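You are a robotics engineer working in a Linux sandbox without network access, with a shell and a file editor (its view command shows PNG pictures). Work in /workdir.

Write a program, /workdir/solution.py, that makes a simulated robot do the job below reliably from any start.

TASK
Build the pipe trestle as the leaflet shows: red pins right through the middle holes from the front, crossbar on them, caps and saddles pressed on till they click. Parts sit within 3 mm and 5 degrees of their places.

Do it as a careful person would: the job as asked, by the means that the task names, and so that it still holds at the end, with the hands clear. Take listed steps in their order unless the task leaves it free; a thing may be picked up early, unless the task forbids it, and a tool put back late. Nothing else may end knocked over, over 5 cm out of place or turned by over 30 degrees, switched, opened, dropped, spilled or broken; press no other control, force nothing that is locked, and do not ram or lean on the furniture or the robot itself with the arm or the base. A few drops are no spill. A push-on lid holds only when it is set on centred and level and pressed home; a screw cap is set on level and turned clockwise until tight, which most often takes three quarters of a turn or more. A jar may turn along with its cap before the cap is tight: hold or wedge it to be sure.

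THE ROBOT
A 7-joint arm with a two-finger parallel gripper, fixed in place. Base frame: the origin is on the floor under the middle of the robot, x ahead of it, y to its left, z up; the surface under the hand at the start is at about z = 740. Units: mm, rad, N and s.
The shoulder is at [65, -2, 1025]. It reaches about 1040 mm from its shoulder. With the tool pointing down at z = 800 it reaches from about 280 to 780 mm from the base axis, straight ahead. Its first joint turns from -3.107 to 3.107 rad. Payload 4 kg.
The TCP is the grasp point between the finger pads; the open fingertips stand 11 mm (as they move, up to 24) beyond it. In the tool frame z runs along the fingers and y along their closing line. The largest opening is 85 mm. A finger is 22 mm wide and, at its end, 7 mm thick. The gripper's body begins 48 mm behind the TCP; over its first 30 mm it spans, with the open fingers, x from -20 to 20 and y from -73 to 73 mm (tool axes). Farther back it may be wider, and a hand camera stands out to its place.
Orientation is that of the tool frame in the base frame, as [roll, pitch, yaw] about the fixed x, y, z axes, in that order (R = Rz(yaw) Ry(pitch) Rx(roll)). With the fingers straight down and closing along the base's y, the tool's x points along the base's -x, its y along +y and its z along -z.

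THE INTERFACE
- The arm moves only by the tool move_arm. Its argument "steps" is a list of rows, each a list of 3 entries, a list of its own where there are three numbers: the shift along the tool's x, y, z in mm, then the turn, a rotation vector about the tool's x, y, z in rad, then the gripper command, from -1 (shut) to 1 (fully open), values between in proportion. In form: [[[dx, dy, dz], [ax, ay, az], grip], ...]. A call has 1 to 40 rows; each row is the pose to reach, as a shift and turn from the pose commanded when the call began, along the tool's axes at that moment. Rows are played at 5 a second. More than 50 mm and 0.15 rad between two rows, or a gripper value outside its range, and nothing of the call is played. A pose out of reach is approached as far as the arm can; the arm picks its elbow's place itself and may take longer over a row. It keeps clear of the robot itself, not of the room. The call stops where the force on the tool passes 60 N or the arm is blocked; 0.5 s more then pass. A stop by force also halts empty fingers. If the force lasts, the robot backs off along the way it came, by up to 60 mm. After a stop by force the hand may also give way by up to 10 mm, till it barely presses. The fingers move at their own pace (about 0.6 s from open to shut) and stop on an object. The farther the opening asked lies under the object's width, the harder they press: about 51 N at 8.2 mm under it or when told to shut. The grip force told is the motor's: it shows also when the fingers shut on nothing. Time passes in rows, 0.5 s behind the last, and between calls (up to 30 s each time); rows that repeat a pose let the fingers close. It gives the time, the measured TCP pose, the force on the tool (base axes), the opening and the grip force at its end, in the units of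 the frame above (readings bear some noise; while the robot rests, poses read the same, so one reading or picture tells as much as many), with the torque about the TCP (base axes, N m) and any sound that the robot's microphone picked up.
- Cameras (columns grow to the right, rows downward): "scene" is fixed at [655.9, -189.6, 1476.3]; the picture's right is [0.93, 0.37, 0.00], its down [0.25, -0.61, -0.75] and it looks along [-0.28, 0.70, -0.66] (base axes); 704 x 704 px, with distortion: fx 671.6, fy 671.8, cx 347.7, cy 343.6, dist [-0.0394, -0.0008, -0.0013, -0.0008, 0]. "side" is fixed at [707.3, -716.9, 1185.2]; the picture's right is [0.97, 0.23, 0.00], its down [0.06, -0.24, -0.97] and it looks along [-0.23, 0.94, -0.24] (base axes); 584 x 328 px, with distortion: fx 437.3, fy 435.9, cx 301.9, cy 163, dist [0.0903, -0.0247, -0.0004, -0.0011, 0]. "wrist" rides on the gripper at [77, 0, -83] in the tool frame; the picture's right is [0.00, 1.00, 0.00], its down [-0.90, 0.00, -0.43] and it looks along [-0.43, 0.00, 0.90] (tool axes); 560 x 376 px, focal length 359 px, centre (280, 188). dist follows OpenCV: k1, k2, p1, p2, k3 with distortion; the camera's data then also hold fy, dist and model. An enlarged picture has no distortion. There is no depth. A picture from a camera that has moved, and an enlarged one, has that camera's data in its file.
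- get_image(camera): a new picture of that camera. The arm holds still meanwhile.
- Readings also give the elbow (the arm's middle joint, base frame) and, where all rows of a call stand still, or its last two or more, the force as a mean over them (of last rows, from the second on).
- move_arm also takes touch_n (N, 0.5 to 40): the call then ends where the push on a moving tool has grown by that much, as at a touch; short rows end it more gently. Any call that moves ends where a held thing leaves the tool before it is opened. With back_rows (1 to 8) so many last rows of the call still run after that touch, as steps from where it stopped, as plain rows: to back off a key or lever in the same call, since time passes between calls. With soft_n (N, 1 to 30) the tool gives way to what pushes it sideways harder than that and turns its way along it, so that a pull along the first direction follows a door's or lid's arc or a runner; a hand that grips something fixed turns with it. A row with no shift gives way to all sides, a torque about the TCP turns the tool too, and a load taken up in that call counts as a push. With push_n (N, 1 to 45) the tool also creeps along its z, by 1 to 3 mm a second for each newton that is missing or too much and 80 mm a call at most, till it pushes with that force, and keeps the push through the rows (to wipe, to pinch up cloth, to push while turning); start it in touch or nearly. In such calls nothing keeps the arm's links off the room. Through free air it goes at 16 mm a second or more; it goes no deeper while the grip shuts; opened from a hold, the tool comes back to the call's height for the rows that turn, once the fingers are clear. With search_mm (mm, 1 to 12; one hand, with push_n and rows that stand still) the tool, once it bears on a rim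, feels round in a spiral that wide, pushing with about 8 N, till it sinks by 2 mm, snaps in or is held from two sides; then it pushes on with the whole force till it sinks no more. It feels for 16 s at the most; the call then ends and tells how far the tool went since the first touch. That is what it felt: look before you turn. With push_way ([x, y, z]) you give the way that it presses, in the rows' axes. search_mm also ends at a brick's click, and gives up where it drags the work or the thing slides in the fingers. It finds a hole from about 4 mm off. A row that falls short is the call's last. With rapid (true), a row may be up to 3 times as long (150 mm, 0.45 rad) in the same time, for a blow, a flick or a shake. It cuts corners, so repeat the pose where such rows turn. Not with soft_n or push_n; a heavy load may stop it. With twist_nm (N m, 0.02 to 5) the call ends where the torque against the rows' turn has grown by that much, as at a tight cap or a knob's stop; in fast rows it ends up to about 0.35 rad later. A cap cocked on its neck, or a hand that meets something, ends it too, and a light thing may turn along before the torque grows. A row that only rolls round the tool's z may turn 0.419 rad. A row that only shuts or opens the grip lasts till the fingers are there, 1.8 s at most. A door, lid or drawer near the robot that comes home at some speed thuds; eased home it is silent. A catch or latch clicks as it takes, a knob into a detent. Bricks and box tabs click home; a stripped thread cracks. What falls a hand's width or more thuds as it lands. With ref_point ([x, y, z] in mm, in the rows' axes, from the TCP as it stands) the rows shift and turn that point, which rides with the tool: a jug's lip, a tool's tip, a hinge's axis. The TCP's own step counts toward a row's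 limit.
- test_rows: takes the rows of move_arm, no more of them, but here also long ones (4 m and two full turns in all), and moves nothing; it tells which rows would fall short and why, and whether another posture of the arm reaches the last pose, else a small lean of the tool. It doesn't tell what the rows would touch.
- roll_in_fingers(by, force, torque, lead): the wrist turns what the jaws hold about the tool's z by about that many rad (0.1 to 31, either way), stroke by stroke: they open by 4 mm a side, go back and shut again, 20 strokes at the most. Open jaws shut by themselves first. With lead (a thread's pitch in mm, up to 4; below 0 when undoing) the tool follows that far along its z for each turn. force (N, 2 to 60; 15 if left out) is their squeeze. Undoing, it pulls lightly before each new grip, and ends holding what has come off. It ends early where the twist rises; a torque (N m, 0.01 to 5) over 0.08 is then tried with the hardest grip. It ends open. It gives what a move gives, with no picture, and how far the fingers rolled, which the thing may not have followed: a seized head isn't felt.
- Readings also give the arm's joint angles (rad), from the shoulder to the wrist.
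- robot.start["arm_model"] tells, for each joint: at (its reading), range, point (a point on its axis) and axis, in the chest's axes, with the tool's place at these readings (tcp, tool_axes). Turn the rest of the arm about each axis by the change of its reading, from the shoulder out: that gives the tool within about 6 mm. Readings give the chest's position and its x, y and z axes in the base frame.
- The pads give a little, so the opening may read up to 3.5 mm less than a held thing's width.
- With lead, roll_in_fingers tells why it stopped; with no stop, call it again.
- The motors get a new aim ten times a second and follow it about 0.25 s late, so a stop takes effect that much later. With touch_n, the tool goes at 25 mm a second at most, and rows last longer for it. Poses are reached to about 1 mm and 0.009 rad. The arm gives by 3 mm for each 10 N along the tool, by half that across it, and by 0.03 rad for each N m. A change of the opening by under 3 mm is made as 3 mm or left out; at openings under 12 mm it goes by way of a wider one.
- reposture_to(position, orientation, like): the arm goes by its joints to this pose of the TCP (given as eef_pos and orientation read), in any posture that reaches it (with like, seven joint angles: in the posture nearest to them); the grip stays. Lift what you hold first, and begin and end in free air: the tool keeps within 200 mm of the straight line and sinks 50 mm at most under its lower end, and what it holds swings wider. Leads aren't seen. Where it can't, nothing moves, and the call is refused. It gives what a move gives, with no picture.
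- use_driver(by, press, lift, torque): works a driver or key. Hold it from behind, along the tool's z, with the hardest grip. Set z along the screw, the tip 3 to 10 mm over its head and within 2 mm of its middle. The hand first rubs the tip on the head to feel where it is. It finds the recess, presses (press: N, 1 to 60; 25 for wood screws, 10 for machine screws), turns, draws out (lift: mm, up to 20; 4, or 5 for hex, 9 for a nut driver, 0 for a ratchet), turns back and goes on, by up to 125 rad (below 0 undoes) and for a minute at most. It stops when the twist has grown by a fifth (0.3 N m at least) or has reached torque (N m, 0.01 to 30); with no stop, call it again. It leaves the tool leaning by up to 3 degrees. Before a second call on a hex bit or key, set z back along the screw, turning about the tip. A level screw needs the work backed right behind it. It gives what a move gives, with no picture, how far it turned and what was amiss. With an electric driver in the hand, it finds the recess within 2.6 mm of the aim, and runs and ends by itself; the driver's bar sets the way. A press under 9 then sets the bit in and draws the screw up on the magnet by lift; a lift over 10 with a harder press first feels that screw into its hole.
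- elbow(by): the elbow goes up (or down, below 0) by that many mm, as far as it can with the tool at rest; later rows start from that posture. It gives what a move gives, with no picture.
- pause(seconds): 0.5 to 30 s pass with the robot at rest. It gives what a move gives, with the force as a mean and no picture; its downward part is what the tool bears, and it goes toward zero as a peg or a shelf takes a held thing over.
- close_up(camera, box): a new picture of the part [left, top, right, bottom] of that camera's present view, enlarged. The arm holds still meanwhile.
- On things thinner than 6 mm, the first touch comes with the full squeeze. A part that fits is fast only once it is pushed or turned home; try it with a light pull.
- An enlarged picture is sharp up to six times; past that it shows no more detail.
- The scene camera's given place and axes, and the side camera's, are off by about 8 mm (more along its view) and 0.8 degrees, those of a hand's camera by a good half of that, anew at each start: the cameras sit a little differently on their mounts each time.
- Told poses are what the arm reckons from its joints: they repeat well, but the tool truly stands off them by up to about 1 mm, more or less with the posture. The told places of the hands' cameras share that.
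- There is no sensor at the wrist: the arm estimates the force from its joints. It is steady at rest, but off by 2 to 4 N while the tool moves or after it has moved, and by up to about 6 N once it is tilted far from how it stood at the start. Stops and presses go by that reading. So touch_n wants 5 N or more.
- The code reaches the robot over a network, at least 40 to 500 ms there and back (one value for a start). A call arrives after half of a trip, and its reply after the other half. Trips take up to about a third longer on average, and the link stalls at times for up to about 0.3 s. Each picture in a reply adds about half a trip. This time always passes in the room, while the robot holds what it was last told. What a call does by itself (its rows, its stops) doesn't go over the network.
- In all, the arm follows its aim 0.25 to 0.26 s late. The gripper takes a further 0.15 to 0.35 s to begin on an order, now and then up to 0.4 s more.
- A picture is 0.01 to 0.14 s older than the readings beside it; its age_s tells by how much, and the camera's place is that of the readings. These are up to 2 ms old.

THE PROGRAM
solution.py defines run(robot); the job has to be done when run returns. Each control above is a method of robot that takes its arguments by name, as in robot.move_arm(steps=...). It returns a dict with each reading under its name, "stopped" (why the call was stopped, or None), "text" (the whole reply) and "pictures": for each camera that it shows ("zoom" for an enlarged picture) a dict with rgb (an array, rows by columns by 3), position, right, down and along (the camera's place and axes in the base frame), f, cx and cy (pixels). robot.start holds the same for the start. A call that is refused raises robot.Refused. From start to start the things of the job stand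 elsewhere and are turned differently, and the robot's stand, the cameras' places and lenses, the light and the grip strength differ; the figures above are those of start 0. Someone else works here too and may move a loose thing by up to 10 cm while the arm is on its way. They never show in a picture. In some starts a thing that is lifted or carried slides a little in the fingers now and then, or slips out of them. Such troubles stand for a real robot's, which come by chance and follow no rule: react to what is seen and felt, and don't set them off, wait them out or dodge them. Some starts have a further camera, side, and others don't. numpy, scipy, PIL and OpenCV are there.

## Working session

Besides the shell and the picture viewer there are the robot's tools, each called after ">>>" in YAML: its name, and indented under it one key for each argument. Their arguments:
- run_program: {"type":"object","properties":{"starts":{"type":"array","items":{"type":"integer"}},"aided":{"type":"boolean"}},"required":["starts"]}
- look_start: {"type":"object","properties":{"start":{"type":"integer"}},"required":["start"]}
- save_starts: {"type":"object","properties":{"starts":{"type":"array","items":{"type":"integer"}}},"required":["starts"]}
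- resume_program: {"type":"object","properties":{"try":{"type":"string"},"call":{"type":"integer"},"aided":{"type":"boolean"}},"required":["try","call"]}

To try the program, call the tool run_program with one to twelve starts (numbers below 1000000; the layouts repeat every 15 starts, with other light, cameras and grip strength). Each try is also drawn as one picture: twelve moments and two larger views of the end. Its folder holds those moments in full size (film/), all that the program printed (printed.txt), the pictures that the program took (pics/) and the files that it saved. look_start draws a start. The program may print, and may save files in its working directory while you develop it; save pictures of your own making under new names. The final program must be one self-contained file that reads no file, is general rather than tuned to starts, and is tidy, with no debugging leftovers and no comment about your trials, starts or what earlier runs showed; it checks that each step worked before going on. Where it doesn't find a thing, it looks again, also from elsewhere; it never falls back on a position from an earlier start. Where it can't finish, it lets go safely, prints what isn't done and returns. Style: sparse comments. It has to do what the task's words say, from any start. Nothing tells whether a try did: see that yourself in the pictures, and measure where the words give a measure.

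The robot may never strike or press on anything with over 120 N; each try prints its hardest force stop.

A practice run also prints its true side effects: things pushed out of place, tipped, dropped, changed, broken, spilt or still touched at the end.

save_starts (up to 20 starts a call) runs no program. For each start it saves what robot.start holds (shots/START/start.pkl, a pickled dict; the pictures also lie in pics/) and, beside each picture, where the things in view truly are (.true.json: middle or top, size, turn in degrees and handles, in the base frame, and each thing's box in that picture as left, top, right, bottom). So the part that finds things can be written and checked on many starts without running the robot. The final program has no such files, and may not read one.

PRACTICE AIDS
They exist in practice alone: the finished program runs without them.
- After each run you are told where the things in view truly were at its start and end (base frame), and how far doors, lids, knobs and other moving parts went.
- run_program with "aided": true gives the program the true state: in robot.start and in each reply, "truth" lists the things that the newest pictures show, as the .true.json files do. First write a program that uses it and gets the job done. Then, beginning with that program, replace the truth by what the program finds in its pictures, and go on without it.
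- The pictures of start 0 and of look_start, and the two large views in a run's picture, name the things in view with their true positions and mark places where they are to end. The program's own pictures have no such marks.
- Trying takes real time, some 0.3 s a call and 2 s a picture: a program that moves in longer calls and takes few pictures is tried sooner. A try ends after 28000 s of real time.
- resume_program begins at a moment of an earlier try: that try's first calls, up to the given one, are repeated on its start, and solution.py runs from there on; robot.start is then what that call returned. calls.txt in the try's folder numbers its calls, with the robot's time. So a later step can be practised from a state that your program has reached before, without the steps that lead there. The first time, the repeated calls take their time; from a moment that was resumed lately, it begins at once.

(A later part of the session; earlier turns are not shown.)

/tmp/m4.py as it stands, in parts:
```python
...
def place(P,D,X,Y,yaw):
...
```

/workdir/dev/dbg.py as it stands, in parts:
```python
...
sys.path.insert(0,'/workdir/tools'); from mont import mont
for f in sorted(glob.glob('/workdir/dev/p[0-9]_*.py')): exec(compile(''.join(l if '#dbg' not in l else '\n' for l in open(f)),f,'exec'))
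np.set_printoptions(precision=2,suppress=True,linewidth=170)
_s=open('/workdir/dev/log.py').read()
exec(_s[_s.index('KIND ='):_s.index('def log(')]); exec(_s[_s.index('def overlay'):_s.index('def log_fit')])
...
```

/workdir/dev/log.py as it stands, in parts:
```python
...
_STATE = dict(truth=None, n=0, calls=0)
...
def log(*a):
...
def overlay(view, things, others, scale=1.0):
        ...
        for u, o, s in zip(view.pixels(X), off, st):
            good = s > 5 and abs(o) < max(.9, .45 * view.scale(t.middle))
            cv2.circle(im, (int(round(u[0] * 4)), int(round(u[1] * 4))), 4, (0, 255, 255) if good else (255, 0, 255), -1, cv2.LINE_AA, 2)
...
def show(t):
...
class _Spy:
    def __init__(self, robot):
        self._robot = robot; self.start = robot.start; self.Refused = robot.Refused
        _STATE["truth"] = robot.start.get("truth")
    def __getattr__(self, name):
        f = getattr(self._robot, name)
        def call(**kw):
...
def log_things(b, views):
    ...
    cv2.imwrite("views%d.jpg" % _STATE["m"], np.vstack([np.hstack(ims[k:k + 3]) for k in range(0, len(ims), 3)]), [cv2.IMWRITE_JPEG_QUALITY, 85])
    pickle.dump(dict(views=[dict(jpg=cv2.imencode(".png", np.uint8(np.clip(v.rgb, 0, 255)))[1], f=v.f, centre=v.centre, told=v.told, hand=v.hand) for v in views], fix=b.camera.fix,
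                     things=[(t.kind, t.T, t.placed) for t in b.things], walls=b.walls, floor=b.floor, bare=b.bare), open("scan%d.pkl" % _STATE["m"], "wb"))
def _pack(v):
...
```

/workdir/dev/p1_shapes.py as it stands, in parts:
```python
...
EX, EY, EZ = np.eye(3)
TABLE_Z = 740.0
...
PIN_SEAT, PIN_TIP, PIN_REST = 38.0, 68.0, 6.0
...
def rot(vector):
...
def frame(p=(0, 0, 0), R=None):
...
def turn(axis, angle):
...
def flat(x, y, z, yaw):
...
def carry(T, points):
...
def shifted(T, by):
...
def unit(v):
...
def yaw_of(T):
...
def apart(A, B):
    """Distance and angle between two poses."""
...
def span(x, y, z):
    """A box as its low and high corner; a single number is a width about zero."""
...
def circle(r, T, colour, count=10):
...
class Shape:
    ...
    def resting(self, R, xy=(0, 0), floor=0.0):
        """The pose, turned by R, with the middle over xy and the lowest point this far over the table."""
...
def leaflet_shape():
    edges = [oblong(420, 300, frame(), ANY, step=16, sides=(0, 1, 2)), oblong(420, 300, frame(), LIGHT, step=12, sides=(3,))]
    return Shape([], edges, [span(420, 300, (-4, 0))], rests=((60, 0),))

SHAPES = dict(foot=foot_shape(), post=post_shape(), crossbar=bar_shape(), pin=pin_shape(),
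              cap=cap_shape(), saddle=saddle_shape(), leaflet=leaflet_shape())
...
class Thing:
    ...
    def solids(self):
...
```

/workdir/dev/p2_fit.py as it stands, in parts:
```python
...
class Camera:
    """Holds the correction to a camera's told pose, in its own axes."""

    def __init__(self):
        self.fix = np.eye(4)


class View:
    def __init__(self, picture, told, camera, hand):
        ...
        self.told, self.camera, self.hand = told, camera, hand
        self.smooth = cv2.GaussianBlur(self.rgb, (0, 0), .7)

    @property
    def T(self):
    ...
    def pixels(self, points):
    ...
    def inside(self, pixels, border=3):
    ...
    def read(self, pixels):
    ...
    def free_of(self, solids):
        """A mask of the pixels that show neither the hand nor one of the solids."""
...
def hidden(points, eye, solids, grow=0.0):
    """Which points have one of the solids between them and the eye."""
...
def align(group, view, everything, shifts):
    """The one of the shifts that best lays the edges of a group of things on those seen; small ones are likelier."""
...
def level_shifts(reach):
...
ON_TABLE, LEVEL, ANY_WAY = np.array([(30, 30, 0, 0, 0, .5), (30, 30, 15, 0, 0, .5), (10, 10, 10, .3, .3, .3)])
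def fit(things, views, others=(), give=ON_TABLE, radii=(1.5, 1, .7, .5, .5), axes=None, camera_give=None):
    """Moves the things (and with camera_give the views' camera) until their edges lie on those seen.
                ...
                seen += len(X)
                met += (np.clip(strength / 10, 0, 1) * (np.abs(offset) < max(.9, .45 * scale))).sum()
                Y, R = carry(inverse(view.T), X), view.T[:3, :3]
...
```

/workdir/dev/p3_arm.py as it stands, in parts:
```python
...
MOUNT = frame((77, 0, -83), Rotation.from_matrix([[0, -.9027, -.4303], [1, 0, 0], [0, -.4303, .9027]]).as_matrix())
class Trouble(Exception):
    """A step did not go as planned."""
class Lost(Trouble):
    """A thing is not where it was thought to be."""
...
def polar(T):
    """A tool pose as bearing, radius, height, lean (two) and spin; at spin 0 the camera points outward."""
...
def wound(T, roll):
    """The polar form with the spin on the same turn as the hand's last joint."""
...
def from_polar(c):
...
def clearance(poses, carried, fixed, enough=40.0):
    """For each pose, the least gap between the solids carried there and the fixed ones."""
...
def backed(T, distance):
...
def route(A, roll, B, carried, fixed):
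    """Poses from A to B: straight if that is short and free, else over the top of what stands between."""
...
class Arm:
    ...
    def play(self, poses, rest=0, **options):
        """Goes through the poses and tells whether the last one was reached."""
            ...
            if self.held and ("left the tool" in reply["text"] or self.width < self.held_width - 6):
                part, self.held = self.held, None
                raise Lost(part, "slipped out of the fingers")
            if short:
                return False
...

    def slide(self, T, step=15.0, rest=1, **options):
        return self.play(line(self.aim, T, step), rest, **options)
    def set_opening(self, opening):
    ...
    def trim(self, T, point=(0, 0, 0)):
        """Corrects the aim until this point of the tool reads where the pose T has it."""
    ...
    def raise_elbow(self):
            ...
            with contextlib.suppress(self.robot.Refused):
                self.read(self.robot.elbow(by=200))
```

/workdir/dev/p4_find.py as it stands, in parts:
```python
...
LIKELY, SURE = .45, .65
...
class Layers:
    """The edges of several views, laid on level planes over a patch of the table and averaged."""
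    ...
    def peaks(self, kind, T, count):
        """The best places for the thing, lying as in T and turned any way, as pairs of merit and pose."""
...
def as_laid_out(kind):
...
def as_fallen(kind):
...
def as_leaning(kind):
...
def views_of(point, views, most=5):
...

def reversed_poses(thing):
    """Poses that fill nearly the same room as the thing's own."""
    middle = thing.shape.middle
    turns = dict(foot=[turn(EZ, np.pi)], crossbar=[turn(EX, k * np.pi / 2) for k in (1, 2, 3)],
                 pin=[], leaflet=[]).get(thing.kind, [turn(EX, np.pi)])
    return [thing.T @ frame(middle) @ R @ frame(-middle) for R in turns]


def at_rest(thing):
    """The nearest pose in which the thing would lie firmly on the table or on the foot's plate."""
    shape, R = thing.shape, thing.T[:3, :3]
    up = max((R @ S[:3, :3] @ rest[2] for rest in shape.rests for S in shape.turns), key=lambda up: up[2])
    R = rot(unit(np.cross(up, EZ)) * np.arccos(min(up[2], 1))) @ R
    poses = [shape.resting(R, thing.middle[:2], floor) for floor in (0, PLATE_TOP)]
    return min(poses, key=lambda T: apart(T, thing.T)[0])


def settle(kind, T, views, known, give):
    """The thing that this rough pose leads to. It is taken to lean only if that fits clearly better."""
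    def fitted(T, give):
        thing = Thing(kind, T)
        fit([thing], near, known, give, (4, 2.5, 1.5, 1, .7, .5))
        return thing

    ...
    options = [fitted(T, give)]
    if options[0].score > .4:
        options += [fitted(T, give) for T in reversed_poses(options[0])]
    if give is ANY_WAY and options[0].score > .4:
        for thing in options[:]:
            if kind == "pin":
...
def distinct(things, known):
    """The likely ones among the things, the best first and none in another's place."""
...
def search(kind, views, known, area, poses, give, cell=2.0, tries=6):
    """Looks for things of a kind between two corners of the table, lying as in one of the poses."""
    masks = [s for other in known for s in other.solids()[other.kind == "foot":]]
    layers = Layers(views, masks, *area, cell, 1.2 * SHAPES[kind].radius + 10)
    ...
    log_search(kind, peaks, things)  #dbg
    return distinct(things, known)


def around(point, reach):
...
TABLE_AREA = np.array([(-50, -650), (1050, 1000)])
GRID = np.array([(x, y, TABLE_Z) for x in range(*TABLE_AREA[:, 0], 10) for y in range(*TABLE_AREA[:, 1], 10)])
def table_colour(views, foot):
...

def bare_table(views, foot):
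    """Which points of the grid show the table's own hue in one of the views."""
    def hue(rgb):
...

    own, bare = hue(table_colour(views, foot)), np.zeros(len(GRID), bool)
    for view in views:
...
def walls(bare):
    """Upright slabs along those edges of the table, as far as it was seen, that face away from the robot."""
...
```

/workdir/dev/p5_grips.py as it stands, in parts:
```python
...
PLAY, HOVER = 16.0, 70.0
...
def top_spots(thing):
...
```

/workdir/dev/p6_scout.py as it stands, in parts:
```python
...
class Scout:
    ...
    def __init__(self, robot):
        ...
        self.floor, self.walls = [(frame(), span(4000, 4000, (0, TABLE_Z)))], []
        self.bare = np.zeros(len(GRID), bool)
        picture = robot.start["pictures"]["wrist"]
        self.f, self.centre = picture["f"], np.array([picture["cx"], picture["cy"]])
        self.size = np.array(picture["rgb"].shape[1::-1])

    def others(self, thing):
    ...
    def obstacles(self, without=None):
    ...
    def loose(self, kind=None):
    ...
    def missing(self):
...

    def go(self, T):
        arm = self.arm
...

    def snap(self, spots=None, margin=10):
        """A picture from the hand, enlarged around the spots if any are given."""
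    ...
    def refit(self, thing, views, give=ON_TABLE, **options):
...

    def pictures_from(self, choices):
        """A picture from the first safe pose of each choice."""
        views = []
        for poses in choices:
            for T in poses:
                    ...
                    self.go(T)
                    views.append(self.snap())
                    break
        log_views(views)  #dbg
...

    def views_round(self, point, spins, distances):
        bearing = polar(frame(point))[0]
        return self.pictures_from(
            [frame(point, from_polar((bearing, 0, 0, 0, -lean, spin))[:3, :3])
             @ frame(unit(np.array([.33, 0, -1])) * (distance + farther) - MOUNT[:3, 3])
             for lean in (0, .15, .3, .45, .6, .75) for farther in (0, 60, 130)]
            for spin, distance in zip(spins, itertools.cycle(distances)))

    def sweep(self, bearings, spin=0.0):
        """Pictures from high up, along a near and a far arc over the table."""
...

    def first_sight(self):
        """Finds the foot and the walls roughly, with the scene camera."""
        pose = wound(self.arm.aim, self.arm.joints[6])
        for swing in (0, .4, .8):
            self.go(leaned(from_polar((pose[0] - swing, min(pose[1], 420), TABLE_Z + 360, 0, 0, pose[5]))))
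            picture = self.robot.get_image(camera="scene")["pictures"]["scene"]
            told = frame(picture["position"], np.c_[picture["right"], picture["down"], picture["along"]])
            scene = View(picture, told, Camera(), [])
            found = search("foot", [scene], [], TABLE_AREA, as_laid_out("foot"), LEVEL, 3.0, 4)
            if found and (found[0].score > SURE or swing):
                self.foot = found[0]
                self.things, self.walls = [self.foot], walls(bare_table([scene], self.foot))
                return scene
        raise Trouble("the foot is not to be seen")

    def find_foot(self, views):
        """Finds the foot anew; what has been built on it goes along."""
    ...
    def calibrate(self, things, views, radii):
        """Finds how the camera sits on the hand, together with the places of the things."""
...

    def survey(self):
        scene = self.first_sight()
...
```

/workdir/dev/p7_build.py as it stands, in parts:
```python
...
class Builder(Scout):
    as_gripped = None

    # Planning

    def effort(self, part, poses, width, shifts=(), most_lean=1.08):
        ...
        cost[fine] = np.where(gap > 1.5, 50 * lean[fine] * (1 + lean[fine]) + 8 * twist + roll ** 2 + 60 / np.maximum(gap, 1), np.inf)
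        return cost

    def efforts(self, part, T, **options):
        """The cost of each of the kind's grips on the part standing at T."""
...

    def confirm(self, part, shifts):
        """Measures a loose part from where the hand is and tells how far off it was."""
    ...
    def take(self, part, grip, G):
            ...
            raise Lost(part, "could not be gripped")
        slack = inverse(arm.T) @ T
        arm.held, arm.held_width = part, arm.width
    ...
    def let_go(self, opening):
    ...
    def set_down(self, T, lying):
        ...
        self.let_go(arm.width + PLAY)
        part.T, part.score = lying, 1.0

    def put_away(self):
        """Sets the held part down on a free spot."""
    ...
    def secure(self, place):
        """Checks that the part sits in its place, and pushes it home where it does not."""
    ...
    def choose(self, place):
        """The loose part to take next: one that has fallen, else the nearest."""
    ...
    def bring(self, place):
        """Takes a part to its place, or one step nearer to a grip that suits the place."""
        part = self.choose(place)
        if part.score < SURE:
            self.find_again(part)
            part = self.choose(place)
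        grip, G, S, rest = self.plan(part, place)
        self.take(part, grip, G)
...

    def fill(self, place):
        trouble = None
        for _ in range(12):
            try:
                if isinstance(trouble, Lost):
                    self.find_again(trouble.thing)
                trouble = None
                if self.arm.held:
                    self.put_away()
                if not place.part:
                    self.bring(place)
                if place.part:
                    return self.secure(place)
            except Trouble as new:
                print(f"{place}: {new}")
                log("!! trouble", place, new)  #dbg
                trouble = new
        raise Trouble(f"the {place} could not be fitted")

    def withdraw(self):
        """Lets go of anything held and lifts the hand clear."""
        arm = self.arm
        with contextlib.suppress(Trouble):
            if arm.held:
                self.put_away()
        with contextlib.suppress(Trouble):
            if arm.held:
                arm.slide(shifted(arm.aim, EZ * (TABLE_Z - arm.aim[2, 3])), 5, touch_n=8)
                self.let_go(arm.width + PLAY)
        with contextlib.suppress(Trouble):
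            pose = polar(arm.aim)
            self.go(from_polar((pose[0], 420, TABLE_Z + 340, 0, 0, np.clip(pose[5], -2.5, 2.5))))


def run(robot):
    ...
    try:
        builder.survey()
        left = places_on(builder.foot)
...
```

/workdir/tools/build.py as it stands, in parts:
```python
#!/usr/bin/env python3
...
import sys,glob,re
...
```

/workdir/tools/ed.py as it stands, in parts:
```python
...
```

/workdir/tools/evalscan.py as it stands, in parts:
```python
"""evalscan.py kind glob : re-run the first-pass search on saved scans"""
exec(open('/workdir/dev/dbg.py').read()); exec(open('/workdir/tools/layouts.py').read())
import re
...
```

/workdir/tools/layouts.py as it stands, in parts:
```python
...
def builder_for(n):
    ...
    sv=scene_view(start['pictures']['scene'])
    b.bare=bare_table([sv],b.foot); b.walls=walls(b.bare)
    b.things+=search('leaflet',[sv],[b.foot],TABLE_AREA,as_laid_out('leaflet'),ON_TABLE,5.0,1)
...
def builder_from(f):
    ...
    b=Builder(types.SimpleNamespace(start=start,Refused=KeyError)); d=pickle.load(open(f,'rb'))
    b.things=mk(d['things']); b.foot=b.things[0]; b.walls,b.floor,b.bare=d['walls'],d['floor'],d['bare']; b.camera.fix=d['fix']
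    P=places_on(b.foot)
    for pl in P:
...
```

```bash
cd /workdir && cp -r dev /tmp/dev_c5 && cat > /tmp/e2.py <<'E'
exec(open('/workdir/tools/ed.py').read())
# leaflet
sub(P1,'[span(420, 300, (-4, 0))], rests','[span(420, (-150, -90), (-10.5, 0)), span(420, (-90, 150), (-10.5, 0))], rests')
# blur
sub(P2,'''    """Holds the correction to a camera's told pose, in its own axes."""

    def __init__(self):
        self.fix = np.eye(4)
''','''    """Holds the correction to a camera's told pose, in its own axes, and the table's colour as it shows it."""

    def __init__(self):
        self.fix, self.table = np.eye(4), np.full(3, 128.0)


def sharpness(rgb):
    """By what factor some more blur flattens the strongest edges."""
    def slope(blur):
        grey = cv2.GaussianBlur(rgb.mean(2), (0, 0), blur)
        return cv2.magnitude(cv2.Sobel(grey, -1, 1, 0), cv2.Sobel(grey, -1, 0, 1)) + 1e-3

    fine, coarse = slope(.7), slope(1.5)
    return np.median((fine / coarse)[fine >= np.percentile(fine, 99.5)])
''')
sub(P2,'''        self.smooth = cv2.GaussianBlur(self.rgb, (0, 0), .7)
''','''        self.smooth = cv2.GaussianBlur(self.rgb, (0, 0), .7)
        self.slack = np.interp(sharpness(self.rgb), (1.4, 1.75), (1.3, .9))
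''')
sub(P2,'max(.9, .45 * scale)','max(view.slack, .45 * scale)')
# arm
sub(P3,'''                part, self.held = self.held, None
                raise Lost(part, "slipped out of the fingers")
''','''                self.lose()
''')
sub(P3,'''    def slide(self, T, step''','''    def lose(self):
        part, self.held = self.held, None
        self.set_opening(self.held_width)
        raise Lost(part, "slipped out of the fingers")

    def slide(self, T, step''')
sub(P3,'''                self.read(self.robot.elbow(by=200))
''','''                self.read(self.robot.elbow(by=200))

    def untwist(self):
        """Changes to the plain posture of the arm, with the tool ending where it is."""
        bearing, *_, spin = polar(self.T)
        with contextlib.suppress(self.robot.Refused):
            self.read(self.robot.reposture_to(
                position=self.T[:3, 3].tolist(), orientation=Rotation.from_matrix(self.T[:3, :3]).as_euler("xyz").tolist(),
                like=[float(bearing), .3, 0, 1.45, 0, 1.4, float(spin)]))
            self.aim = self.T
            log("!! untwisted", np.array(self.joints))  #dbg
''')
# finding
between(P4,'def reversed_poses','def at_rest','''def reversed_poses(thing):
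    """Poses that fill nearly the same room as the thing's own."""
    middle, over, quarter = thing.shape.middle, turn(EX, np.pi), turn(EZ, np.pi / 2)
    turns = dict(foot=[turn(EZ, np.pi)], crossbar=[turn(EX, k * np.pi / 2) for k in (1, 2, 3)],
                 saddle=[over, quarter, quarter @ over], post=[over], cap=[over]).get(thing.kind, [])
    return [thing.T @ frame(middle) @ R @ frame(-middle) for R in turns]


def shows_colour(thing, views, known):
    """Whether the thing's body has the colour of its kind; bare metal may have any."""
    (low, high), solids, shown = thing.shape.boxes[0], [s for other in known for s in other.solids()], []
    points = carry(thing.T, low + (high - low) * np.array(list(itertools.product((.2, .4, .6, .8), repeat=3))))
    for view in views:
        uv = view.pixels(points)
        rgb = view.read(uv[None])[0]
        r, g, b = rgb.T / (rgb.max(1) + 20)
        right = dict(cap=(np.ptp([r, g, b], axis=0) < .3) & (rgb[:, 1] < 1.6 * view.camera.table[1]),
                     saddle=(b > r + .2) & (g > r), pin=(r > g + .13) & (g < b + .17)).get(thing.kind, r >= 0)
        shown += list(right[view.inside(uv) & ~hidden(points, view.T[:3, 3], solids + view.hand)])
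    return sum(shown) >= len(shown) / 2


''')
sub(P4,'''    if options[0].score > .4:
        options +=''','''    if options[0].score > .33:
        options +=''')
sub(P4,'''    if give is ANY_WAY and options[0].score > .4:
        for thing in options[:]:''','''    if give is ANY_WAY:
        for thing in [option for option in options if option.score > .4]:''')
sub(P4,'other.solids()[other.kind == "foot":]]','other.solids()[other.kind in ("foot", "leaflet"):]]')
sub(P4,'''    return distinct(things, known)
''','''    return distinct([t for t in things if shows_colour(t, views_of(t.middle, views), known)], known)
''')
sub(P4,'''def bare_table(views, foot):''','''def bare_table(views, colour):''')
sub(P4,'hue(table_colour(views, foot)), np.zeros','hue(colour), np.zeros')
# scout
between(P6,'    def go(self','    def snap','''    def way_to(self, T):
        return route(self.arm.aim, self.arm.joints[6], T, self.arm.solids(), self.floor + self.obstacles())

    def parked(self, swing=0.0):
        """A pose high up and drawn in, at about the hand's bearing."""
        bearing, *_, spin = wound(self.arm.aim, self.arm.joints[6])
        return from_polar((bearing + swing, 420, TABLE_Z + 360, 0, 0, np.clip(spin, -2.4, 2.4)))

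    def go(self, T):
        arm = self.arm
        arm.raise_elbow()
        if abs(arm.joints[2]) > 1.5 or arm.joints[5] < 0:
            arm.play(self.way_to(self.parked()), 3)
            if arm.T[2, 3] > TABLE_Z + 300:
                arm.untwist()
        if not arm.play(self.way_to(T), 3):
            raise Trouble("the arm was stopped on its way")
        if not np.allclose(arm.aim, T):
            arm.reach(T)

''')
sub(P6,'''    def pictures_from(self, choices):
        """A picture from the first safe pose of each choice."""
        views = []
''','''    def pictures_from(self, choices, spots=None):
        """A picture from the first safe pose of each choice."""
        views = []
        if not self.arm.held:
            self.arm.opening = 85.0
''')
sub(P6,'''                    views.append(self.snap())
''','''                    views.append(self.snap(spots, 25))
''')
sub(P6,'''    def views_round(self, point, spins, distances):
        bearing = polar(frame(point))[0]
        return self.pictures_from(
            [frame(point, from_polar((bearing, 0, 0, 0, -lean, spin))[:3, :3])
             @ frame(unit(np.array([.33, 0, -1])) * (distance + farther) - MOUNT[:3, 3])
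             for lean in (0, .15, .3, .45, .6, .75) for farther in (0, 60, 130)]
            for spin, distance in zip(spins, itertools.cycle(distances)))
''','''    def views_round(self, point, spins, distances, spots=None):
        bearing = polar(frame(point))[0]
        choices = [[frame(point, from_polar((bearing, 0, 0, 0, -lean, spin))[:3, :3])
                    @ frame(unit(np.array([.33, 0, -1])) * (distance + farther) - MOUNT[:3, 3])
                    for lean in (0, .15, .3, .45, .6, .75) for farther in (0, 60, 130)]
                   for spin, distance in zip(spins, itertools.cycle(distances))]
        return self.pictures_from(choices, spots)
''')
between(P6,'    def first_sight','    def find_foot','''    def first_sight(self):
        """Finds the foot and the walls roughly, with the scene camera."""
        for swing in (0, -.4, -.4):
            self.go(self.parked(swing))
            picture = self.robot.get_image(camera="scene")["pictures"]["scene"]
            told = frame(picture["position"], np.c_[picture["right"], picture["down"], picture["along"]])
            scene = View(picture, told, Camera(), [])
            found = search("foot", [scene], [], TABLE_AREA, as_laid_out("foot"), LEVEL, 3.0, 4)
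            if found and (found[0].score > SURE or swing):
                self.foot, scene.camera.table = found[0], table_colour([scene], found[0])
                self.things, self.walls = [self.foot], walls(bare_table([scene]))
                return scene
        raise Trouble("the foot is not to be seen")

''')
sub(P4,'def bare_table(views, colour):','def bare_table(views):')
sub(P4,'''    own, bare = hue(colour), np.zeros(len(GRID), bool)
    for view in views:
''','''    bare = np.zeros(len(GRID), bool)
    for view in views:
        own = hue(view.camera.table)
''')
between(P6,'    def survey',None,'''    def find_leaflet(self, scene, views):
        """The leaflet stands in the way and shows pictures of the parts, so it has to be known."""
        found = [t for t in self.things if t.kind == "leaflet"]
        found = found or search("leaflet", [scene, *views], [self.foot], TABLE_AREA, as_laid_out("leaflet"), ON_TABLE, 5.0, 1)
        fit(found, views, [self.foot], ON_TABLE, (14, 10, 6, 4, 2.5, 1.5, 1))
        self.things = [self.foot, *found]

    def survey(self):
        scene = self.first_sight()
        views = self.sweep((.72, .36, 0, -.36, -.72))
        scene.told = self.find_foot(views) @ scene.told
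        self.camera.table = table_colour(views, self.foot)
        self.bare = bare_table(views)
        self.walls = walls(self.bare | bare_table([scene]))
        self.find_leaflet(scene, views)
        close = self.views_round(self.foot.middle, np.linspace(-2.4, 2.4, 7), (300, 400))
        self.calibrate([self.foot], close + views_of(self.foot.middle, views, 3), (14, 10, 6, 4, 2.5, 1.5, 1, 1))
        views += close
        self.find_leaflet(scene, views)
        self.scan(views, TABLE_AREA)
        if self.missing():
            views += self.sweep((1, .55, .18, -.18, -.55, -1), .6)
            self.scan(views, TABLE_AREA)
        self.calibrate([self.foot, *self.loose("post"), *self.loose("crossbar")], views, (1.5, 1, 1, .7))
        self.bare |= bare_table(views)
        for part in self.loose():
            if part.kind == "pin":
                self.floor.append((flat(*part.middle[:2], TABLE_Z, yaw_of(part.T)), span(90, 120, (0, PIN_REST))))
            else:
                self.bare |= hidden(GRID, part.middle + 3000 * EZ, part.solids(), 15)
        log_things(self, views)  #dbg

    def study(self, part):
        """Makes sure of a part and of the way it lies with enlarged pictures from three sides."""
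        kind, spots = part.kind, carry(part.T, part.shape.corners)
        views = self.views_round(part.middle, (2.1, 0, -2.1), (300 + part.shape.radius,), spots)
        found = [settle(kind, part.T, views, self.things, ANY_WAY)]
        for poses in (as_fallen, as_leaning):
            if not any(t.score > .85 for t in found):
                found += search(kind, views, self.things, around(part.middle, 25), poses(kind), ANY_WAY, tries=10)
        found = distinct([t for t in found if t.score > .55 and shows_colour(t, views, self.things)], self.things)
        log_study(self, part, found, views)  #dbg
        self.things += found[:1]

    def scan(self, views, area):
        """Checks the loose parts against the views and searches the area for those that are missing."""
        for part in self.loose():
            near = views_of(part.middle, views)
            if len(near) > 1 and self.refit(part, near, radii=(3, 2, 1, .7, .5)) < LIKELY:
                self.things.remove(part)
        known = GRID[self.bare, :2]
        area = np.maximum(area[0], known.min(0)), np.minimum(area[1], known.max(0))
        doubtful = {}
        for kind, count in self.missing().items():
            doubtful[kind] = search(kind, views, self.things, area, as_laid_out(kind), ON_TABLE)
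            self.things += [t for t in doubtful[kind][:count] if t.score > SURE and t.T[2, 2] > 0]
        for kind, count in self.missing().items():
            found = distinct(doubtful[kind], self.things)
            for poses, tries in ((as_fallen, 12), (as_leaning, 16)):
                if sum(t.score > SURE for t in found) < count:
                    found += search(kind, views, self.things, area, poses(kind), ANY_WAY, tries=tries)
                    found = distinct(found, self.things)
            for part in found[:count + 2]:
                if kind in self.missing():
                    self.study(part)

    def find_again(self, thing):
        """Looks for a thing round where it last was, then farther afield."""
        point, spins = np.r_[thing.middle[:2], TABLE_Z], (-2.3, -.8, .8, 2.3)
        if thing is self.foot:
            self.find_foot(self.views_round(self.foot.middle, spins, (400,)))
            return
        self.things, views = self.others(thing), []
        for reach, distance in ((170, 330), (320, 480)):
            views += self.views_round(point, spins, (distance,))
            self.scan(views, around(point, reach))
            log_things(self, views)  #dbg
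            if not self.missing():
                return
        self.scan(views + self.sweep((.9, .45, 0, -.45, -.9)), TABLE_AREA)
''')
# builder
sub(P7,'''    as_gripped = None

''','''    def __init__(self, robot):
        super().__init__(robot)
        self.as_gripped, self.failed_grips = None, []

''')
sub(P7,'''np.inf)
        return cost
''','''np.inf)
        for T in self.failed_grips:
            cost += 80 * ((np.linalg.norm(poses[:, :3, 3] - T[:3, 3], axis=1) < 15) & (poses[:, :3, 0] @ T[:3, 0] > .95))
        return cost
''')
between(P7,'    def confirm','        slack = inverse','''    def confirm(self, part, shifts, give):
        """Measures a loose part from where the hand is and tells how far off it was."""
        view, before = self.snap(top_spots(part), 15), part.T
        self.refit(part, [view], give)
        stayed = part.T, part.score, 1.2 * part.evidence
        part.T = shifted(before, align([part], view, self.things, shifts))
        if self.refit(part, [view]) < LIKELY or part.evidence < stayed[2]:
            part.T, part.score = stayed[:2]
        return np.linalg.norm(part.middle - carry(before, part.shape.middle)) if part.score > LIKELY else np.inf

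    def take(self, part, grip, G):
        arm = self.arm
        arm.opening = grip.width + PLAY
        self.go(backed(part.T @ G, HOVER))
        self.failed_grips.append(part.T @ G)
        if self.confirm(part, level_shifts(6), ON_TABLE) > 9:
            raise Lost(part, "is not where it was")
        T = part.T @ G
        arm.slide(backed(T, HOVER - 20), rest=0)
        if arm.slide(T, rest=0, touch_n=10):
            arm.trim(T)
            along = np.outer(np.arange(-110, 110), unit(np.cross(T[:3, 1], EZ)))
            if self.confirm(part, along, np.array([.5, .5, 0, 0, 0, .01])) < 3:
                arm.set_opening(0)
        if arm.opening or abs(arm.width - grip.width) > 4:
            self.let_go(grip.width + PLAY)
            raise Lost(part, "could not be gripped")
        self.failed_grips.pop()
''')
sub(P7,'        part.T, part.score = lying, 1.0\n','        part.T = lying\n')
sub(P7,'''        if part.score < SURE:
            self.find_again(part)
            part = self.choose(place)
''','')
between(P7,'    def fill','    def withdraw','''    def fill(self, place):
        sought = None
        for _ in range(12):
            try:
                if sought:
                    self.find_again(sought)
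                    sought = None
                if self.arm.held:
                    self.put_away()
                if not place.part:
                    self.bring(place)
                if place.part:
                    return self.secure(place)
            except Trouble as trouble:
                print(f"{place}: {trouble}")
                log("!! trouble", place, trouble)  #dbg
                sought = trouble.thing if isinstance(trouble, Lost) else sought
        raise Trouble(f"the {place} could not be fitted")

    def prepare(self):
        for last in (False, False, True):
            try:
                return self.survey()
            except Trouble as trouble:
                if last:
                    raise
                print(f"Looking round: {trouble}")

''')
sub(P7,'''            pose = polar(arm.aim)
            self.go(from_polar((pose[0], 420, TABLE_Z + 340, 0, 0, np.clip(pose[5], -2.5, 2.5))))
''','''            self.go(self.parked())
''')
sub(P7,'        builder.survey()','        builder.prepare()')
s=open('/workdir/dev/log.py').read()
s=s.replace("abs(o) < max(.9,","abs(o) < max(view.slack,").replace("fix=b.camera.fix,\n","fix=b.camera.fix, table=b.camera.table,\n")
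s+='''def log_study(b, part, found, views):
    _STATE["s"] = _STATE.get("s", 0) + 1
    log("study#%d" % _STATE["s"], show(part), "->", show(found[0]) if found else None)
    if views: cv2.imwrite("study%d.jpg" % _STATE["s"], np.hstack([cv2.resize(overlay(v, found[:1] or [part], b.things), (560, 376)) for v in views]), [cv2.IMWRITE_JPEG_QUALITY, 85])
    pickle.dump(dict(views=[_pack(v) for v in views], fix=b.camera.fix, table=b.camera.table, part=(part.kind, part.T), found=[t.T for t in found], things=[(t.kind, t.T, t.placed) for t in b.things], walls=b.walls, floor=b.floor, bare=b.bare), open("study%d.pkl" % _STATE["s"], "wb"))
'''
open('/workdir/dev/log.py','w').write(s)
open('/workdir/dev/drops.py','w').write('''
import random
_play = Arm.play
def _dropping(self, poses, rest=0, **options):
    poses = list(poses)
    if self.held and not options and len(poses) > 7 and apart(self.aim, poses[-1])[0] > 150 and not getattr(self, "dropped", set()) & {self.held.kind} and _RNG.random() < DROP_P:
        self.dropped = getattr(self, "dropped", set()) | {self.held.kind}
        k = _RNG.randrange(1, len(poses) - 2)
        _play(self, poses[:k], 0)
        log("!! DROP", self.held.kind, self.held.middle.round())
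        self.opening = self.held_width + 7
        _play(self, poses[k:k + 1] * 2 + poses[k + 1:k + 3], 0)
        self.lose()
    return _play(self, poses, rest, **options)
Arm.play = _dropping
DROP_P = .6
_run2 = _run
def _run(robot):
    global _RNG
    _RNG = random.Random(int(sum(robot.start["eef_pos"]) * 10))
    _run2(robot)
''')
s=open('/workdir/tools/layouts.py').read()
s=s.replace("b.bare=bare_table([sv],b.foot)","sv.camera.table=table_colour([sv],b.foot); b.bare=bare_table([sv])").replace("b.camera.fix=d['fix']\n","b.camera.fix=d['fix']; b.camera.table=d.get('table',np.full(3,100.))\n")
open('/workdir/tools/layouts.py','w').write(s)
E
python3 /tmp/e2.py && python3 tools/build.py dev && cat > /tmp/c5.py <<'E'
exec(open('/workdir/dev/dbg.py').read()); exec(open('/workdir/tools/layouts.py').read())
b,P,views=builder_from('/workdir/runs/015_start35/scan1.pkl')
lf=[t for t in b.things if t.kind=='leaflet'][0]; lf.T=SHAPES['leaflet'].resting(lf.T[:3,:3],lf.middle[:2]); fit([lf],views,[b.foot],ON_TABLE,(14,10,6,4,2.5,1.5,1)); print(show(lf))
for n in (4,6):
    b,P,views=builder_from('/workdir/runs/015_start35/scan%d.pkl'%n); b.camera.table=np.array([63,86,68.])
    b.things=[t for t in b.things if t.kind!='leaflet' and (t.placed or t.kind!='cap')]+[lf]
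    b.study=lambda p: print('study',show(p))
    t=time.time(); b.scan(views,around(np.array([537,264.]),320)); print(time.time()-t)
E
python3 /tmp/c5.py
```

```text
dev 1711 lines
leaflet (772.9 532.5 872.5) yaw -40.6 tilt 60.0 sc 0.93 ev 107
5.434123992919922
4.608906507492065
```

```bash
cd /workdir && cat >> /tmp/c5.py <<'E'
for n in (4,6):
    b,P,views=builder_from('/workdir/runs/015_start35/scan%d.pkl'%n); b.camera.table=np.array([63,86,68.])
    known=[t for t in b.things if t.kind!='leaflet' and (t.placed or t.kind!='cap')]+[lf]
    masks = [s for other in known for s in other.solids()[other.kind in ("foot", "leaflet"):]]
    p=np.array([681,482,755.]); L=Layers(views,masks,*around(p,20),2.0,50)
    pk=sorted([q for T in as_fallen('cap')+as_leaning('cap') for q in L.peaks('cap',T,1)],key=lambda q:-q[0])
    th=[settle('cap',T,views,known,ANY_WAY) for m,T in pk[:8]]
    for (m,T),t in zip(pk,th): print('%.2f'%m,show(t),shows_colour(t,views_of(t.middle,views),known),clearance([frame()],t.solids(),lf.solids()))
t=max(th,key=lambda t:t.evidence); ims=[]
for v in views_of(p,views,8):
    im=overlay(v,[t],known); u=v.pixels(p).astype(int); im=cv2.copyMakeBorder(im,50,50,50,50,0)[u[1]:u[1]+100,u[0]:u[0]+100]; ims.append(im)
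mont(ims,'/tmp/m.jpg',4,300)
E
sed -i 's/b.scan(views,around(np.array(\[537,264.\]),320));//' /tmp/c5.py; python3 /tmp/c5.py
```

```text
leaflet (772.9 532.5 872.5) yaw -40.6 tilt 60.0 sc 0.93 ev 107
1.6689300537109375e-06
2.1457672119140625e-06
0.27 cap (681.9 483.2 753.9) yaw -79.3 tilt 40.1 sc 0.36 ev -15 True [0.58]
0.26 cap (680.9 487.5 748.7) yaw 26.4 tilt 160.9 sc 0.32 ev -18 True [-2.06]
0.26 cap (679.4 485.9 754.7) yaw -67.0 tilt 141.5 sc 0.36 ev -12 True [-2.33]
0.26 cap (672.1 477.6 759.4) yaw -157.4 tilt 18.2 sc 0.38 ev -11 True [9.13]
0.25 cap (684.3 484.8 750.6) yaw -164.1 tilt 38.8 sc 0.39 ev -9 True [-3.62]
0.25 cap (673.8 478.0 756.9) yaw 141.5 tilt 88.7 sc 0.44 ev -1 True [15.06]
0.25 cap (670.8 476.4 761.0) yaw 115.6 tilt 17.3 sc 0.38 ev -11 True [11.74]
0.25 cap (680.1 476.5 757.5) yaw -133.0 tilt 156.9 sc 0.31 ev -20 True [4.05]
0.00 cap (661.0 462.0 750.5) yaw 0.0 tilt 0.0 sc 0.00 ev 0 True [23.14]
0.00 cap (661.0 462.0 762.5) yaw 0.0 tilt 0.0 sc 0.00 ev 0 True [29.14]
0.00 cap (661.0 462.0 755.2) yaw 0.0 tilt 72.0 sc 0.00 ev 0 True [31.76]
0.00 cap (661.0 462.0 767.2) yaw 0.0 tilt 72.0 sc 0.00 ev 0 True [34.64]
0.00 cap (661.0 462.0 757.0) yaw 0.0 tilt 90.0 sc 0.00 ev 0 True [30.68]
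0.00 cap (661.0 462.0 769.0) yaw 0.0 tilt 90.0 sc 0.00 ev 0 True [32.2]
0.00 cap (661.0 462.0 750.5) yaw 0.0 tilt 180.0 sc 0.00 ev 0 True [22.82]
0.00 cap (661.0 462.0 762.5) yaw 0.0 tilt 180.0 sc 0.00 ev 0 True [23.14]Traceback (most recent call last):
  File "/tmp/c5.py", line 20, in <module>
    mont(ims,'/tmp/m.jpg',4,300)
    ~~~~^^^^^^^^^^^^^^^^^^^^^^^^
  File "/workdir/tools/mont.py", line 5, in mont
    H=max(i.shape[0] for i in ims); W=max(i.shape[1] for i in ims)
ValueError: max() iterable argument is empty
```

View /tmp/m.jpg

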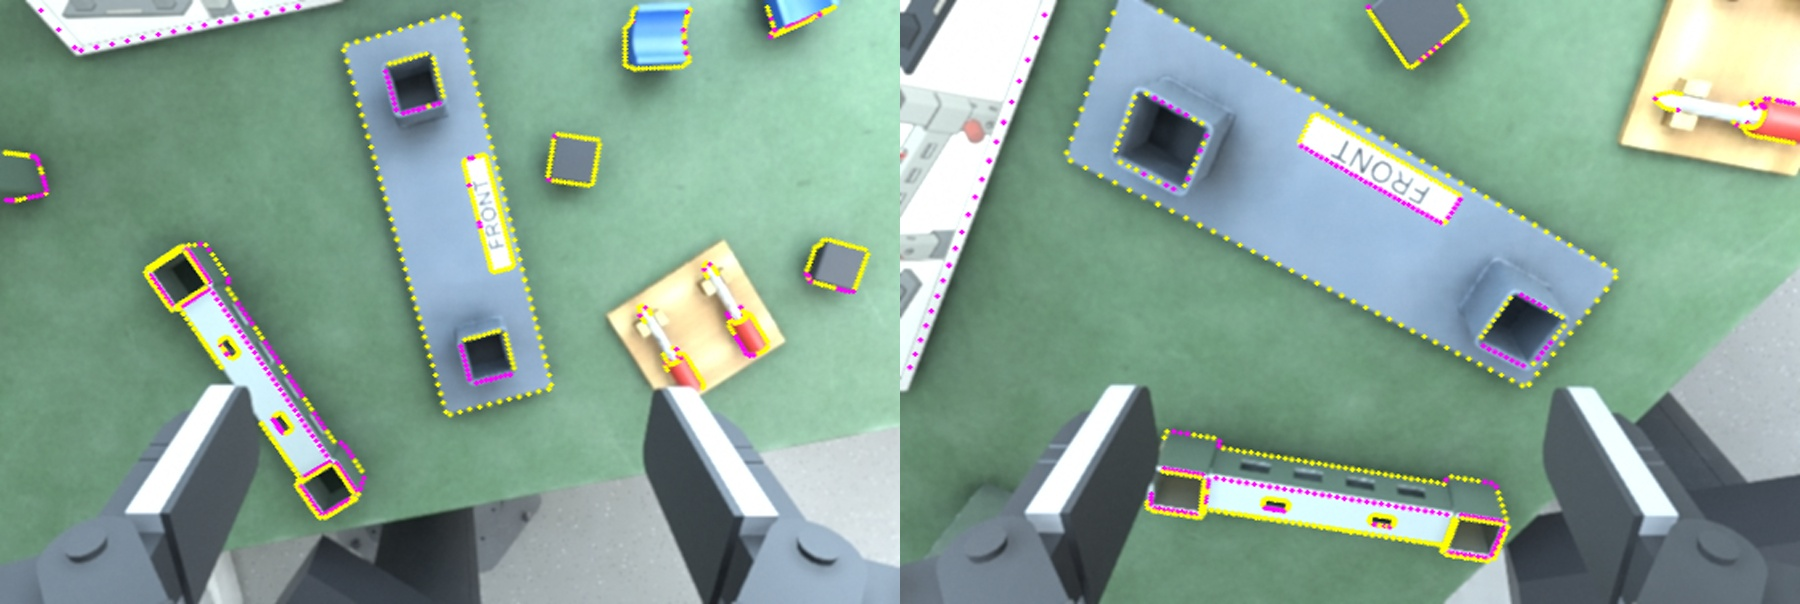

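```bash
cd /workdir && sed -i 's/^for n in (4,6):/for n in (4,):/' /tmp/c5.py && sed -i 's/im=overlay(v,\[t\],known); u=v.pixels(p).astype(int); im=cv2.copyMakeBorder(im,50,50,50,50,0)\[u\[1\]:u\[1\]+100,u\[0\]:u\[0\]+100\]; ims.append(im)/u=v.pixels(p).astype(int); ims+=[cv2.copyMakeBorder(im,35,35,35,35,0)[u[1]:u[1]+70,u[0]:u[0]+70] for im in (overlay(v,[],known),overlay(v,[t],known))]/' /tmp/c5.py && python3 /tmp/c5.py >/dev/null
```

```text
(no output)
```

View /tmp/m.jpg

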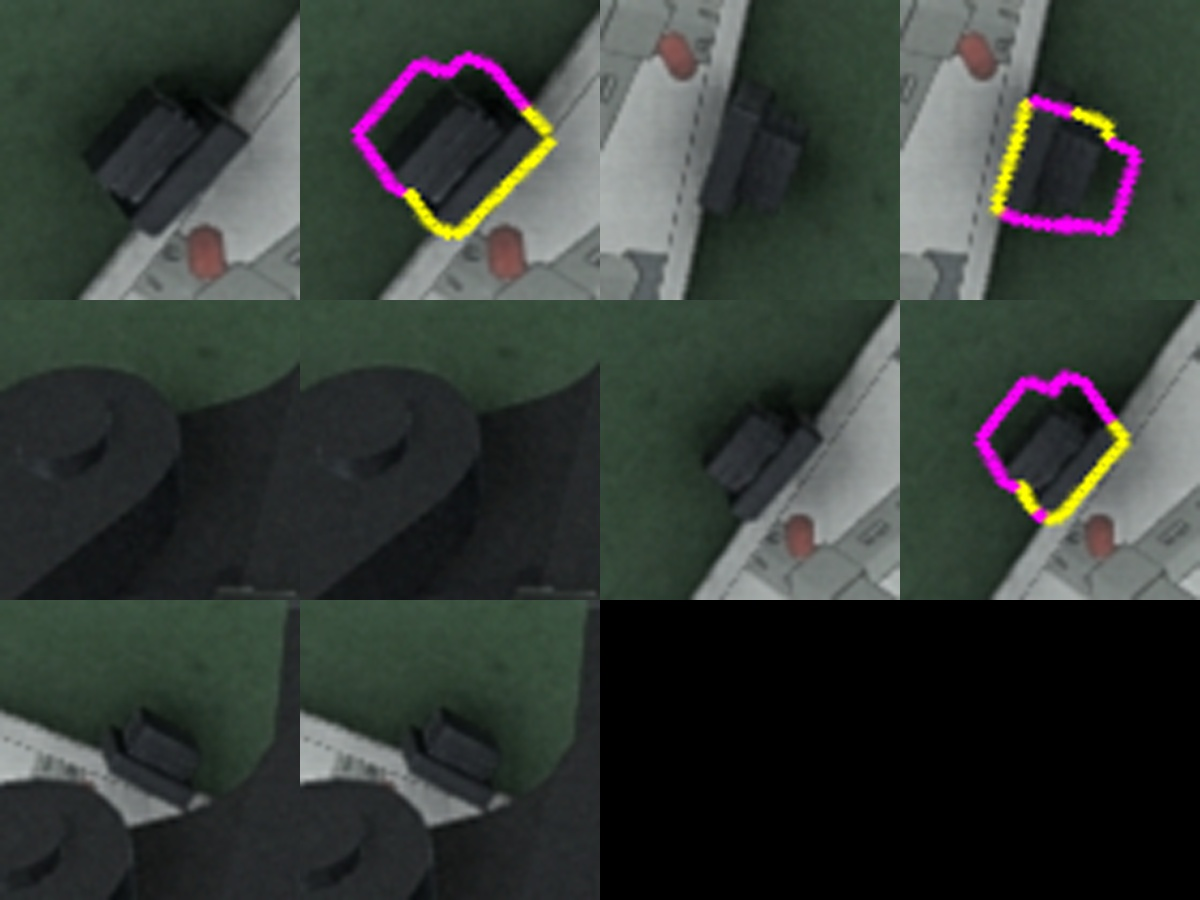

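```bash
cd /workdir && cat >> /tmp/c5.py <<'E'
print('manual')
yaw=yaw_of(lf.T); sh=SHAPES['cap']
for tilt in (-120,-110,120):
    T=sh.resting(rot(EZ*yaw)@rot(EX*np.radians(tilt)),p[:2]); t=settle('cap',T,views,known,ANY_WAY); print(tilt,show(t),clearance([frame()],t.solids(),lf.solids()))
    print([ '%.2f'%m for m,_ in L.peaks('cap',sh.resting(rot(EX*np.radians(tilt))),2)], [T[:3,3].round() for _,T in L.peaks('cap',sh.resting(rot(EX*np.radians(tilt))),2)])
    if tilt==-120: t0=t
ims=[]
for v in views_of(p,views,8):
    u=v.pixels(p).astype(int); ims+=[cv2.copyMakeBorder(overlay(v,[t0],known),35,35,35,35,0)[u[1]:u[1]+70,u[0]:u[0]+70]]
mont(ims,'/tmp/m.jpg',5,240)
E
python3 /tmp/c5.py | sed -n '/manual/,$p'
```

```text
manual
-120 cap (681.4 481.9 758.7) yaw -47.7 tilt 121.3 sc 0.32 ev -22 [10.83]
['0.24', '0.18'] [array([667., 468., 764.]), array([690., 474., 764.])]
-110 cap (681.5 486.4 759.0) yaw -42.1 tilt 93.1 sc 0.42 ev -3 [4.02]
['0.24', '0.21'] [array([664., 467., 763.]), array([687., 472., 763.])]
120 cap (680.6 482.0 755.2) yaw -46.8 tilt 61.3 sc 0.71 ev 23 [0.02]
['0.24', '0.21'] [array([667., 470., 764.]), array([690., 476., 764.])]
```

View /tmp/m.jpg

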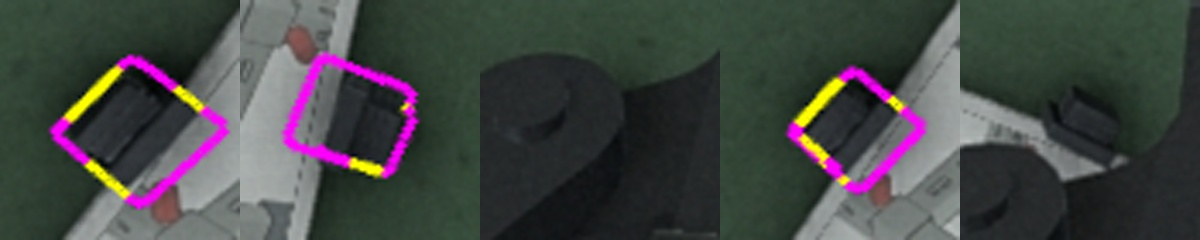

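```bash
cd /workdir && cat > /tmp/e3.py <<'E'
exec(open('/workdir/tools/ed.py').read())
between(P4,'def shows_colour','def at_rest','''def coloured(kind, view, pixels):
    """Which of the pixels have the colour of this kind of part; bare metal may have any."""
    rgb, table = view.read(pixels), view.camera.table
    r, g, b = np.moveaxis(rgb, -1, 0) / (rgb.max(-1) + 20)
    if kind == "cap":
        greyer = 2 * g - r - b < .4 * table @ (-1, 2, -1) / (table.max() + 20)
        return greyer & (np.ptp([r, g, b], axis=0) < .3) & (rgb[..., 1] < 1.6 * table[1])
    return dict(saddle=(b > r + .2) & (b > g + .1) & (g > r), pin=(r > g + .13) & (g < b + .17)).get(kind, r >= 0)


def shows_colour(thing, views, known):
    (low, high), solids, shown = thing.shape.boxes[0], [s for other in known for s in other.solids()], []
    points = carry(thing.T, low + (high - low) * np.array(list(itertools.product((.2, .4, .6, .8), repeat=3))))
    for view in views:
        uv = view.pixels(points)
        free = view.inside(uv) & ~hidden(points, view.T[:3, 3], solids + view.hand)
        shown += list(coloured(thing.kind, view, uv[None])[0][free])
    return sum(shown) >= len(shown) / 2


def masks_of(known, plate=False):
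    """The solids behind and on which nothing is sought. A part may lie on the foot's plate or against the leaflet."""
    return [s for t in known for s in t.solids()[t.kind == "leaflet" or (t.kind == "foot" and not plate):]]


def blotches(kind, views, known, area, count, cell=3.0):
    """Points where the views agree that something has the colour of a small part, the best first."""
    if kind not in ("cap", "saddle", "pin"):
        return []
    points = np.dstack(np.meshgrid(*(np.arange(*ends, cell) for ends in np.transpose(area)), TABLE_Z + 14))
    right, shown = np.zeros((2, *points.shape[:2]), np.float32)
    for view in views:
        uv = view.pixels(points)
        free = cv2.remap(view.free_of(masks_of(known, kind == "cap")), np.float32(uv), None, cv2.INTER_NEAREST)
        right += free * coloured(kind, view, uv)
        shown += free
    share = (right / (shown + .5)) ** 2
    merit = cv2.GaussianBlur(share, (0, 0), (5 if kind == "pin" else 8) / cell) - 1.3 * cv2.GaussianBlur(share, (0, 0), 35 / cell)
    found = []
    while len(found) < count and merit.max() > .1:
        i, j = np.unravel_index(merit.argmax(), merit.shape)
        log("blotch", kind, points[i, j], float(merit.max()))  #dbg
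        found.append(points[i, j])
        cv2.circle(merit, (int(j), int(i)), int(35 / cell), -1, -1)
    return found


''')
sub(P4,'''    masks = [s for other in known for s in other.solids()[other.kind in ("foot", "leaflet"):]]
    layers = Layers(views, masks, *area''','''    layers = Layers(views, masks_of(known), *area''')
E
python3 /tmp/e3.py; cat > /tmp/c6.py <<'E'
exec(open('/workdir/dev/dbg.py').read().replace("l if '#dbg' not in l else","l if '#dbg' not in l or 'log(\"blotch' in l else")); exec(open('/workdir/tools/layouts.py').read())
log=lambda *a: out.append('%s %.2f'%(a[2][:2],a[3]))
for f in sorted(glob.glob('/workdir/runs/015*/scan1.pkl'))+['/workdir/runs/015_start35/scan4.pkl']:
    b,P,views=builder_from(f); b.camera.table=table_colour(views,b.foot) if 'scan1' in f else np.array([63,86,68.])
    for t in b.things:
        if t.kind=='leaflet': t.T=SHAPES['leaflet'].resting(t.T[:3,:3],t.middle[:2]); fit([t],views,[b.foot],ON_TABLE,(14,10,6,4,2.5,1.5,1))
    k=GRID[b.bare,:2]
    for kind in ('cap','saddle','pin'):
        out=[]; known=[t for t in b.things if t.kind!=kind or t.placed]; t0=time.time()
        pts=blotches(kind,views,known,(k.min(0),k.max(0)),4)
        errs=[min([np.linalg.norm(p[:2]-(t.T[:2,3] if kind=='pin' else t.middle[:2])) for t in b.loose(kind)],default=99) for p in pts]
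        print(f[18:26],kind,*[o.split()[-1]+'*%.0f'%e if e<20 else o for o,e in zip(out,errs)],'|' if kind=='pin' else '',end=' ')
    print('%.1fs'%(time.time()-t0))
p=blotches('cap',views,known:=[t for t in b.things if t.kind!='cap' or t.placed],around(np.array([537,264.]),320),3)
print(p)
for q in p[:1]:
  for reach in (6,12):
    t0=time.time(); print([show(t) for t in search('cap',views,known,around(q,reach),as_fallen('cap')+as_leaning('cap'),ANY_WAY,tries=16)],time.time()-t0)
E
python3 /tmp/c6.py
```

```text
start14/ cap 0.66*1 0.60*1 [240. -68.] 0.42 [240.  88.] 0.41  start14/ saddle [492. -74.] 0.61 0.60*2 0.52*7  start14/ pin 0.68*3 0.65*1 [ 480. -530.] 0.49 [714.  16.] 0.22 | 0.1s
start32/ cap 0.67*1 0.59*2 [724. 492.] 0.41 [628. 564.] 0.35  start32/ saddle 0.59*1 0.55*2  start32/ pin 0.72*5 0.71*1 [856.  36.] 0.39 [709. 486.] 0.26 | 0.2s
start35/ cap 0.64*2 0.62*1 [814. 463.] 0.39 [634. 574.] 0.37  start35/ saddle 0.60*2 0.55*2 [493. 253.] 0.42 [520. 310.] 0.31  start35/ pin 0.73*2 0.73*1 [715. 490.] 0.23 | 0.2s
start38/ cap 0.69*1 0.66*1 [631. 482.] 0.35 [577. 533.] 0.29  start38/ saddle 0.58*3 0.49*6  start38/ pin 0.72*2 0.70*1 [787. -34.] 0.31 [565. 530.] 0.28 | 0.2s
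start39/ cap 0.68*1 0.65*1 [568. 478.] 0.42 [574. 550.] 0.35  start39/ saddle 0.53*7 0.51*1  start39/ pin 0.73*2 0.72*1 [751.   1.] 0.46 [484. 562.] 0.22 | 0.2s
start41/ cap 0.70*2 0.65*1 [-50. 463.] 0.35 [460. 601.] 0.34  start41/ saddle 0.55*12 [595. 361.] 0.47 [421. 160.] 0.46 [553. 400.] 0.45  start41/ pin 0.74*0 0.70*2 [574. 460.] 0.17 [727. 385.] 0.16 | 0.2s
start42/ cap 0.69*1 0.66*1 [667. 512.] 0.38 [607. 566.] 0.34  start42/ saddle 0.60*1 0.59*2  start42/ pin 0.75*1 0.74*2 [751.  68.] 0.44 [592. 554.] 0.31 | 0.2s
start35/ cap [814. 466.] 0.45 [685. 487.] 0.43 [796. 496.] 0.31 [217. 766.] 0.27  start35/ saddle 0.57*3 0.50*7 [490. 250.] 0.47 [514. 274.] 0.34  start35/ pin [715. 493.] 0.30 [919. 403.] 0.20 [868. 445.] 0.18 [661. 565.] 0.13 | 0.1s
[array([814., 466., 754.]), array([685., 487., 754.]), array([796., 496., 754.])]
[] 0.603339672088623
[] 0.605675458908081
```

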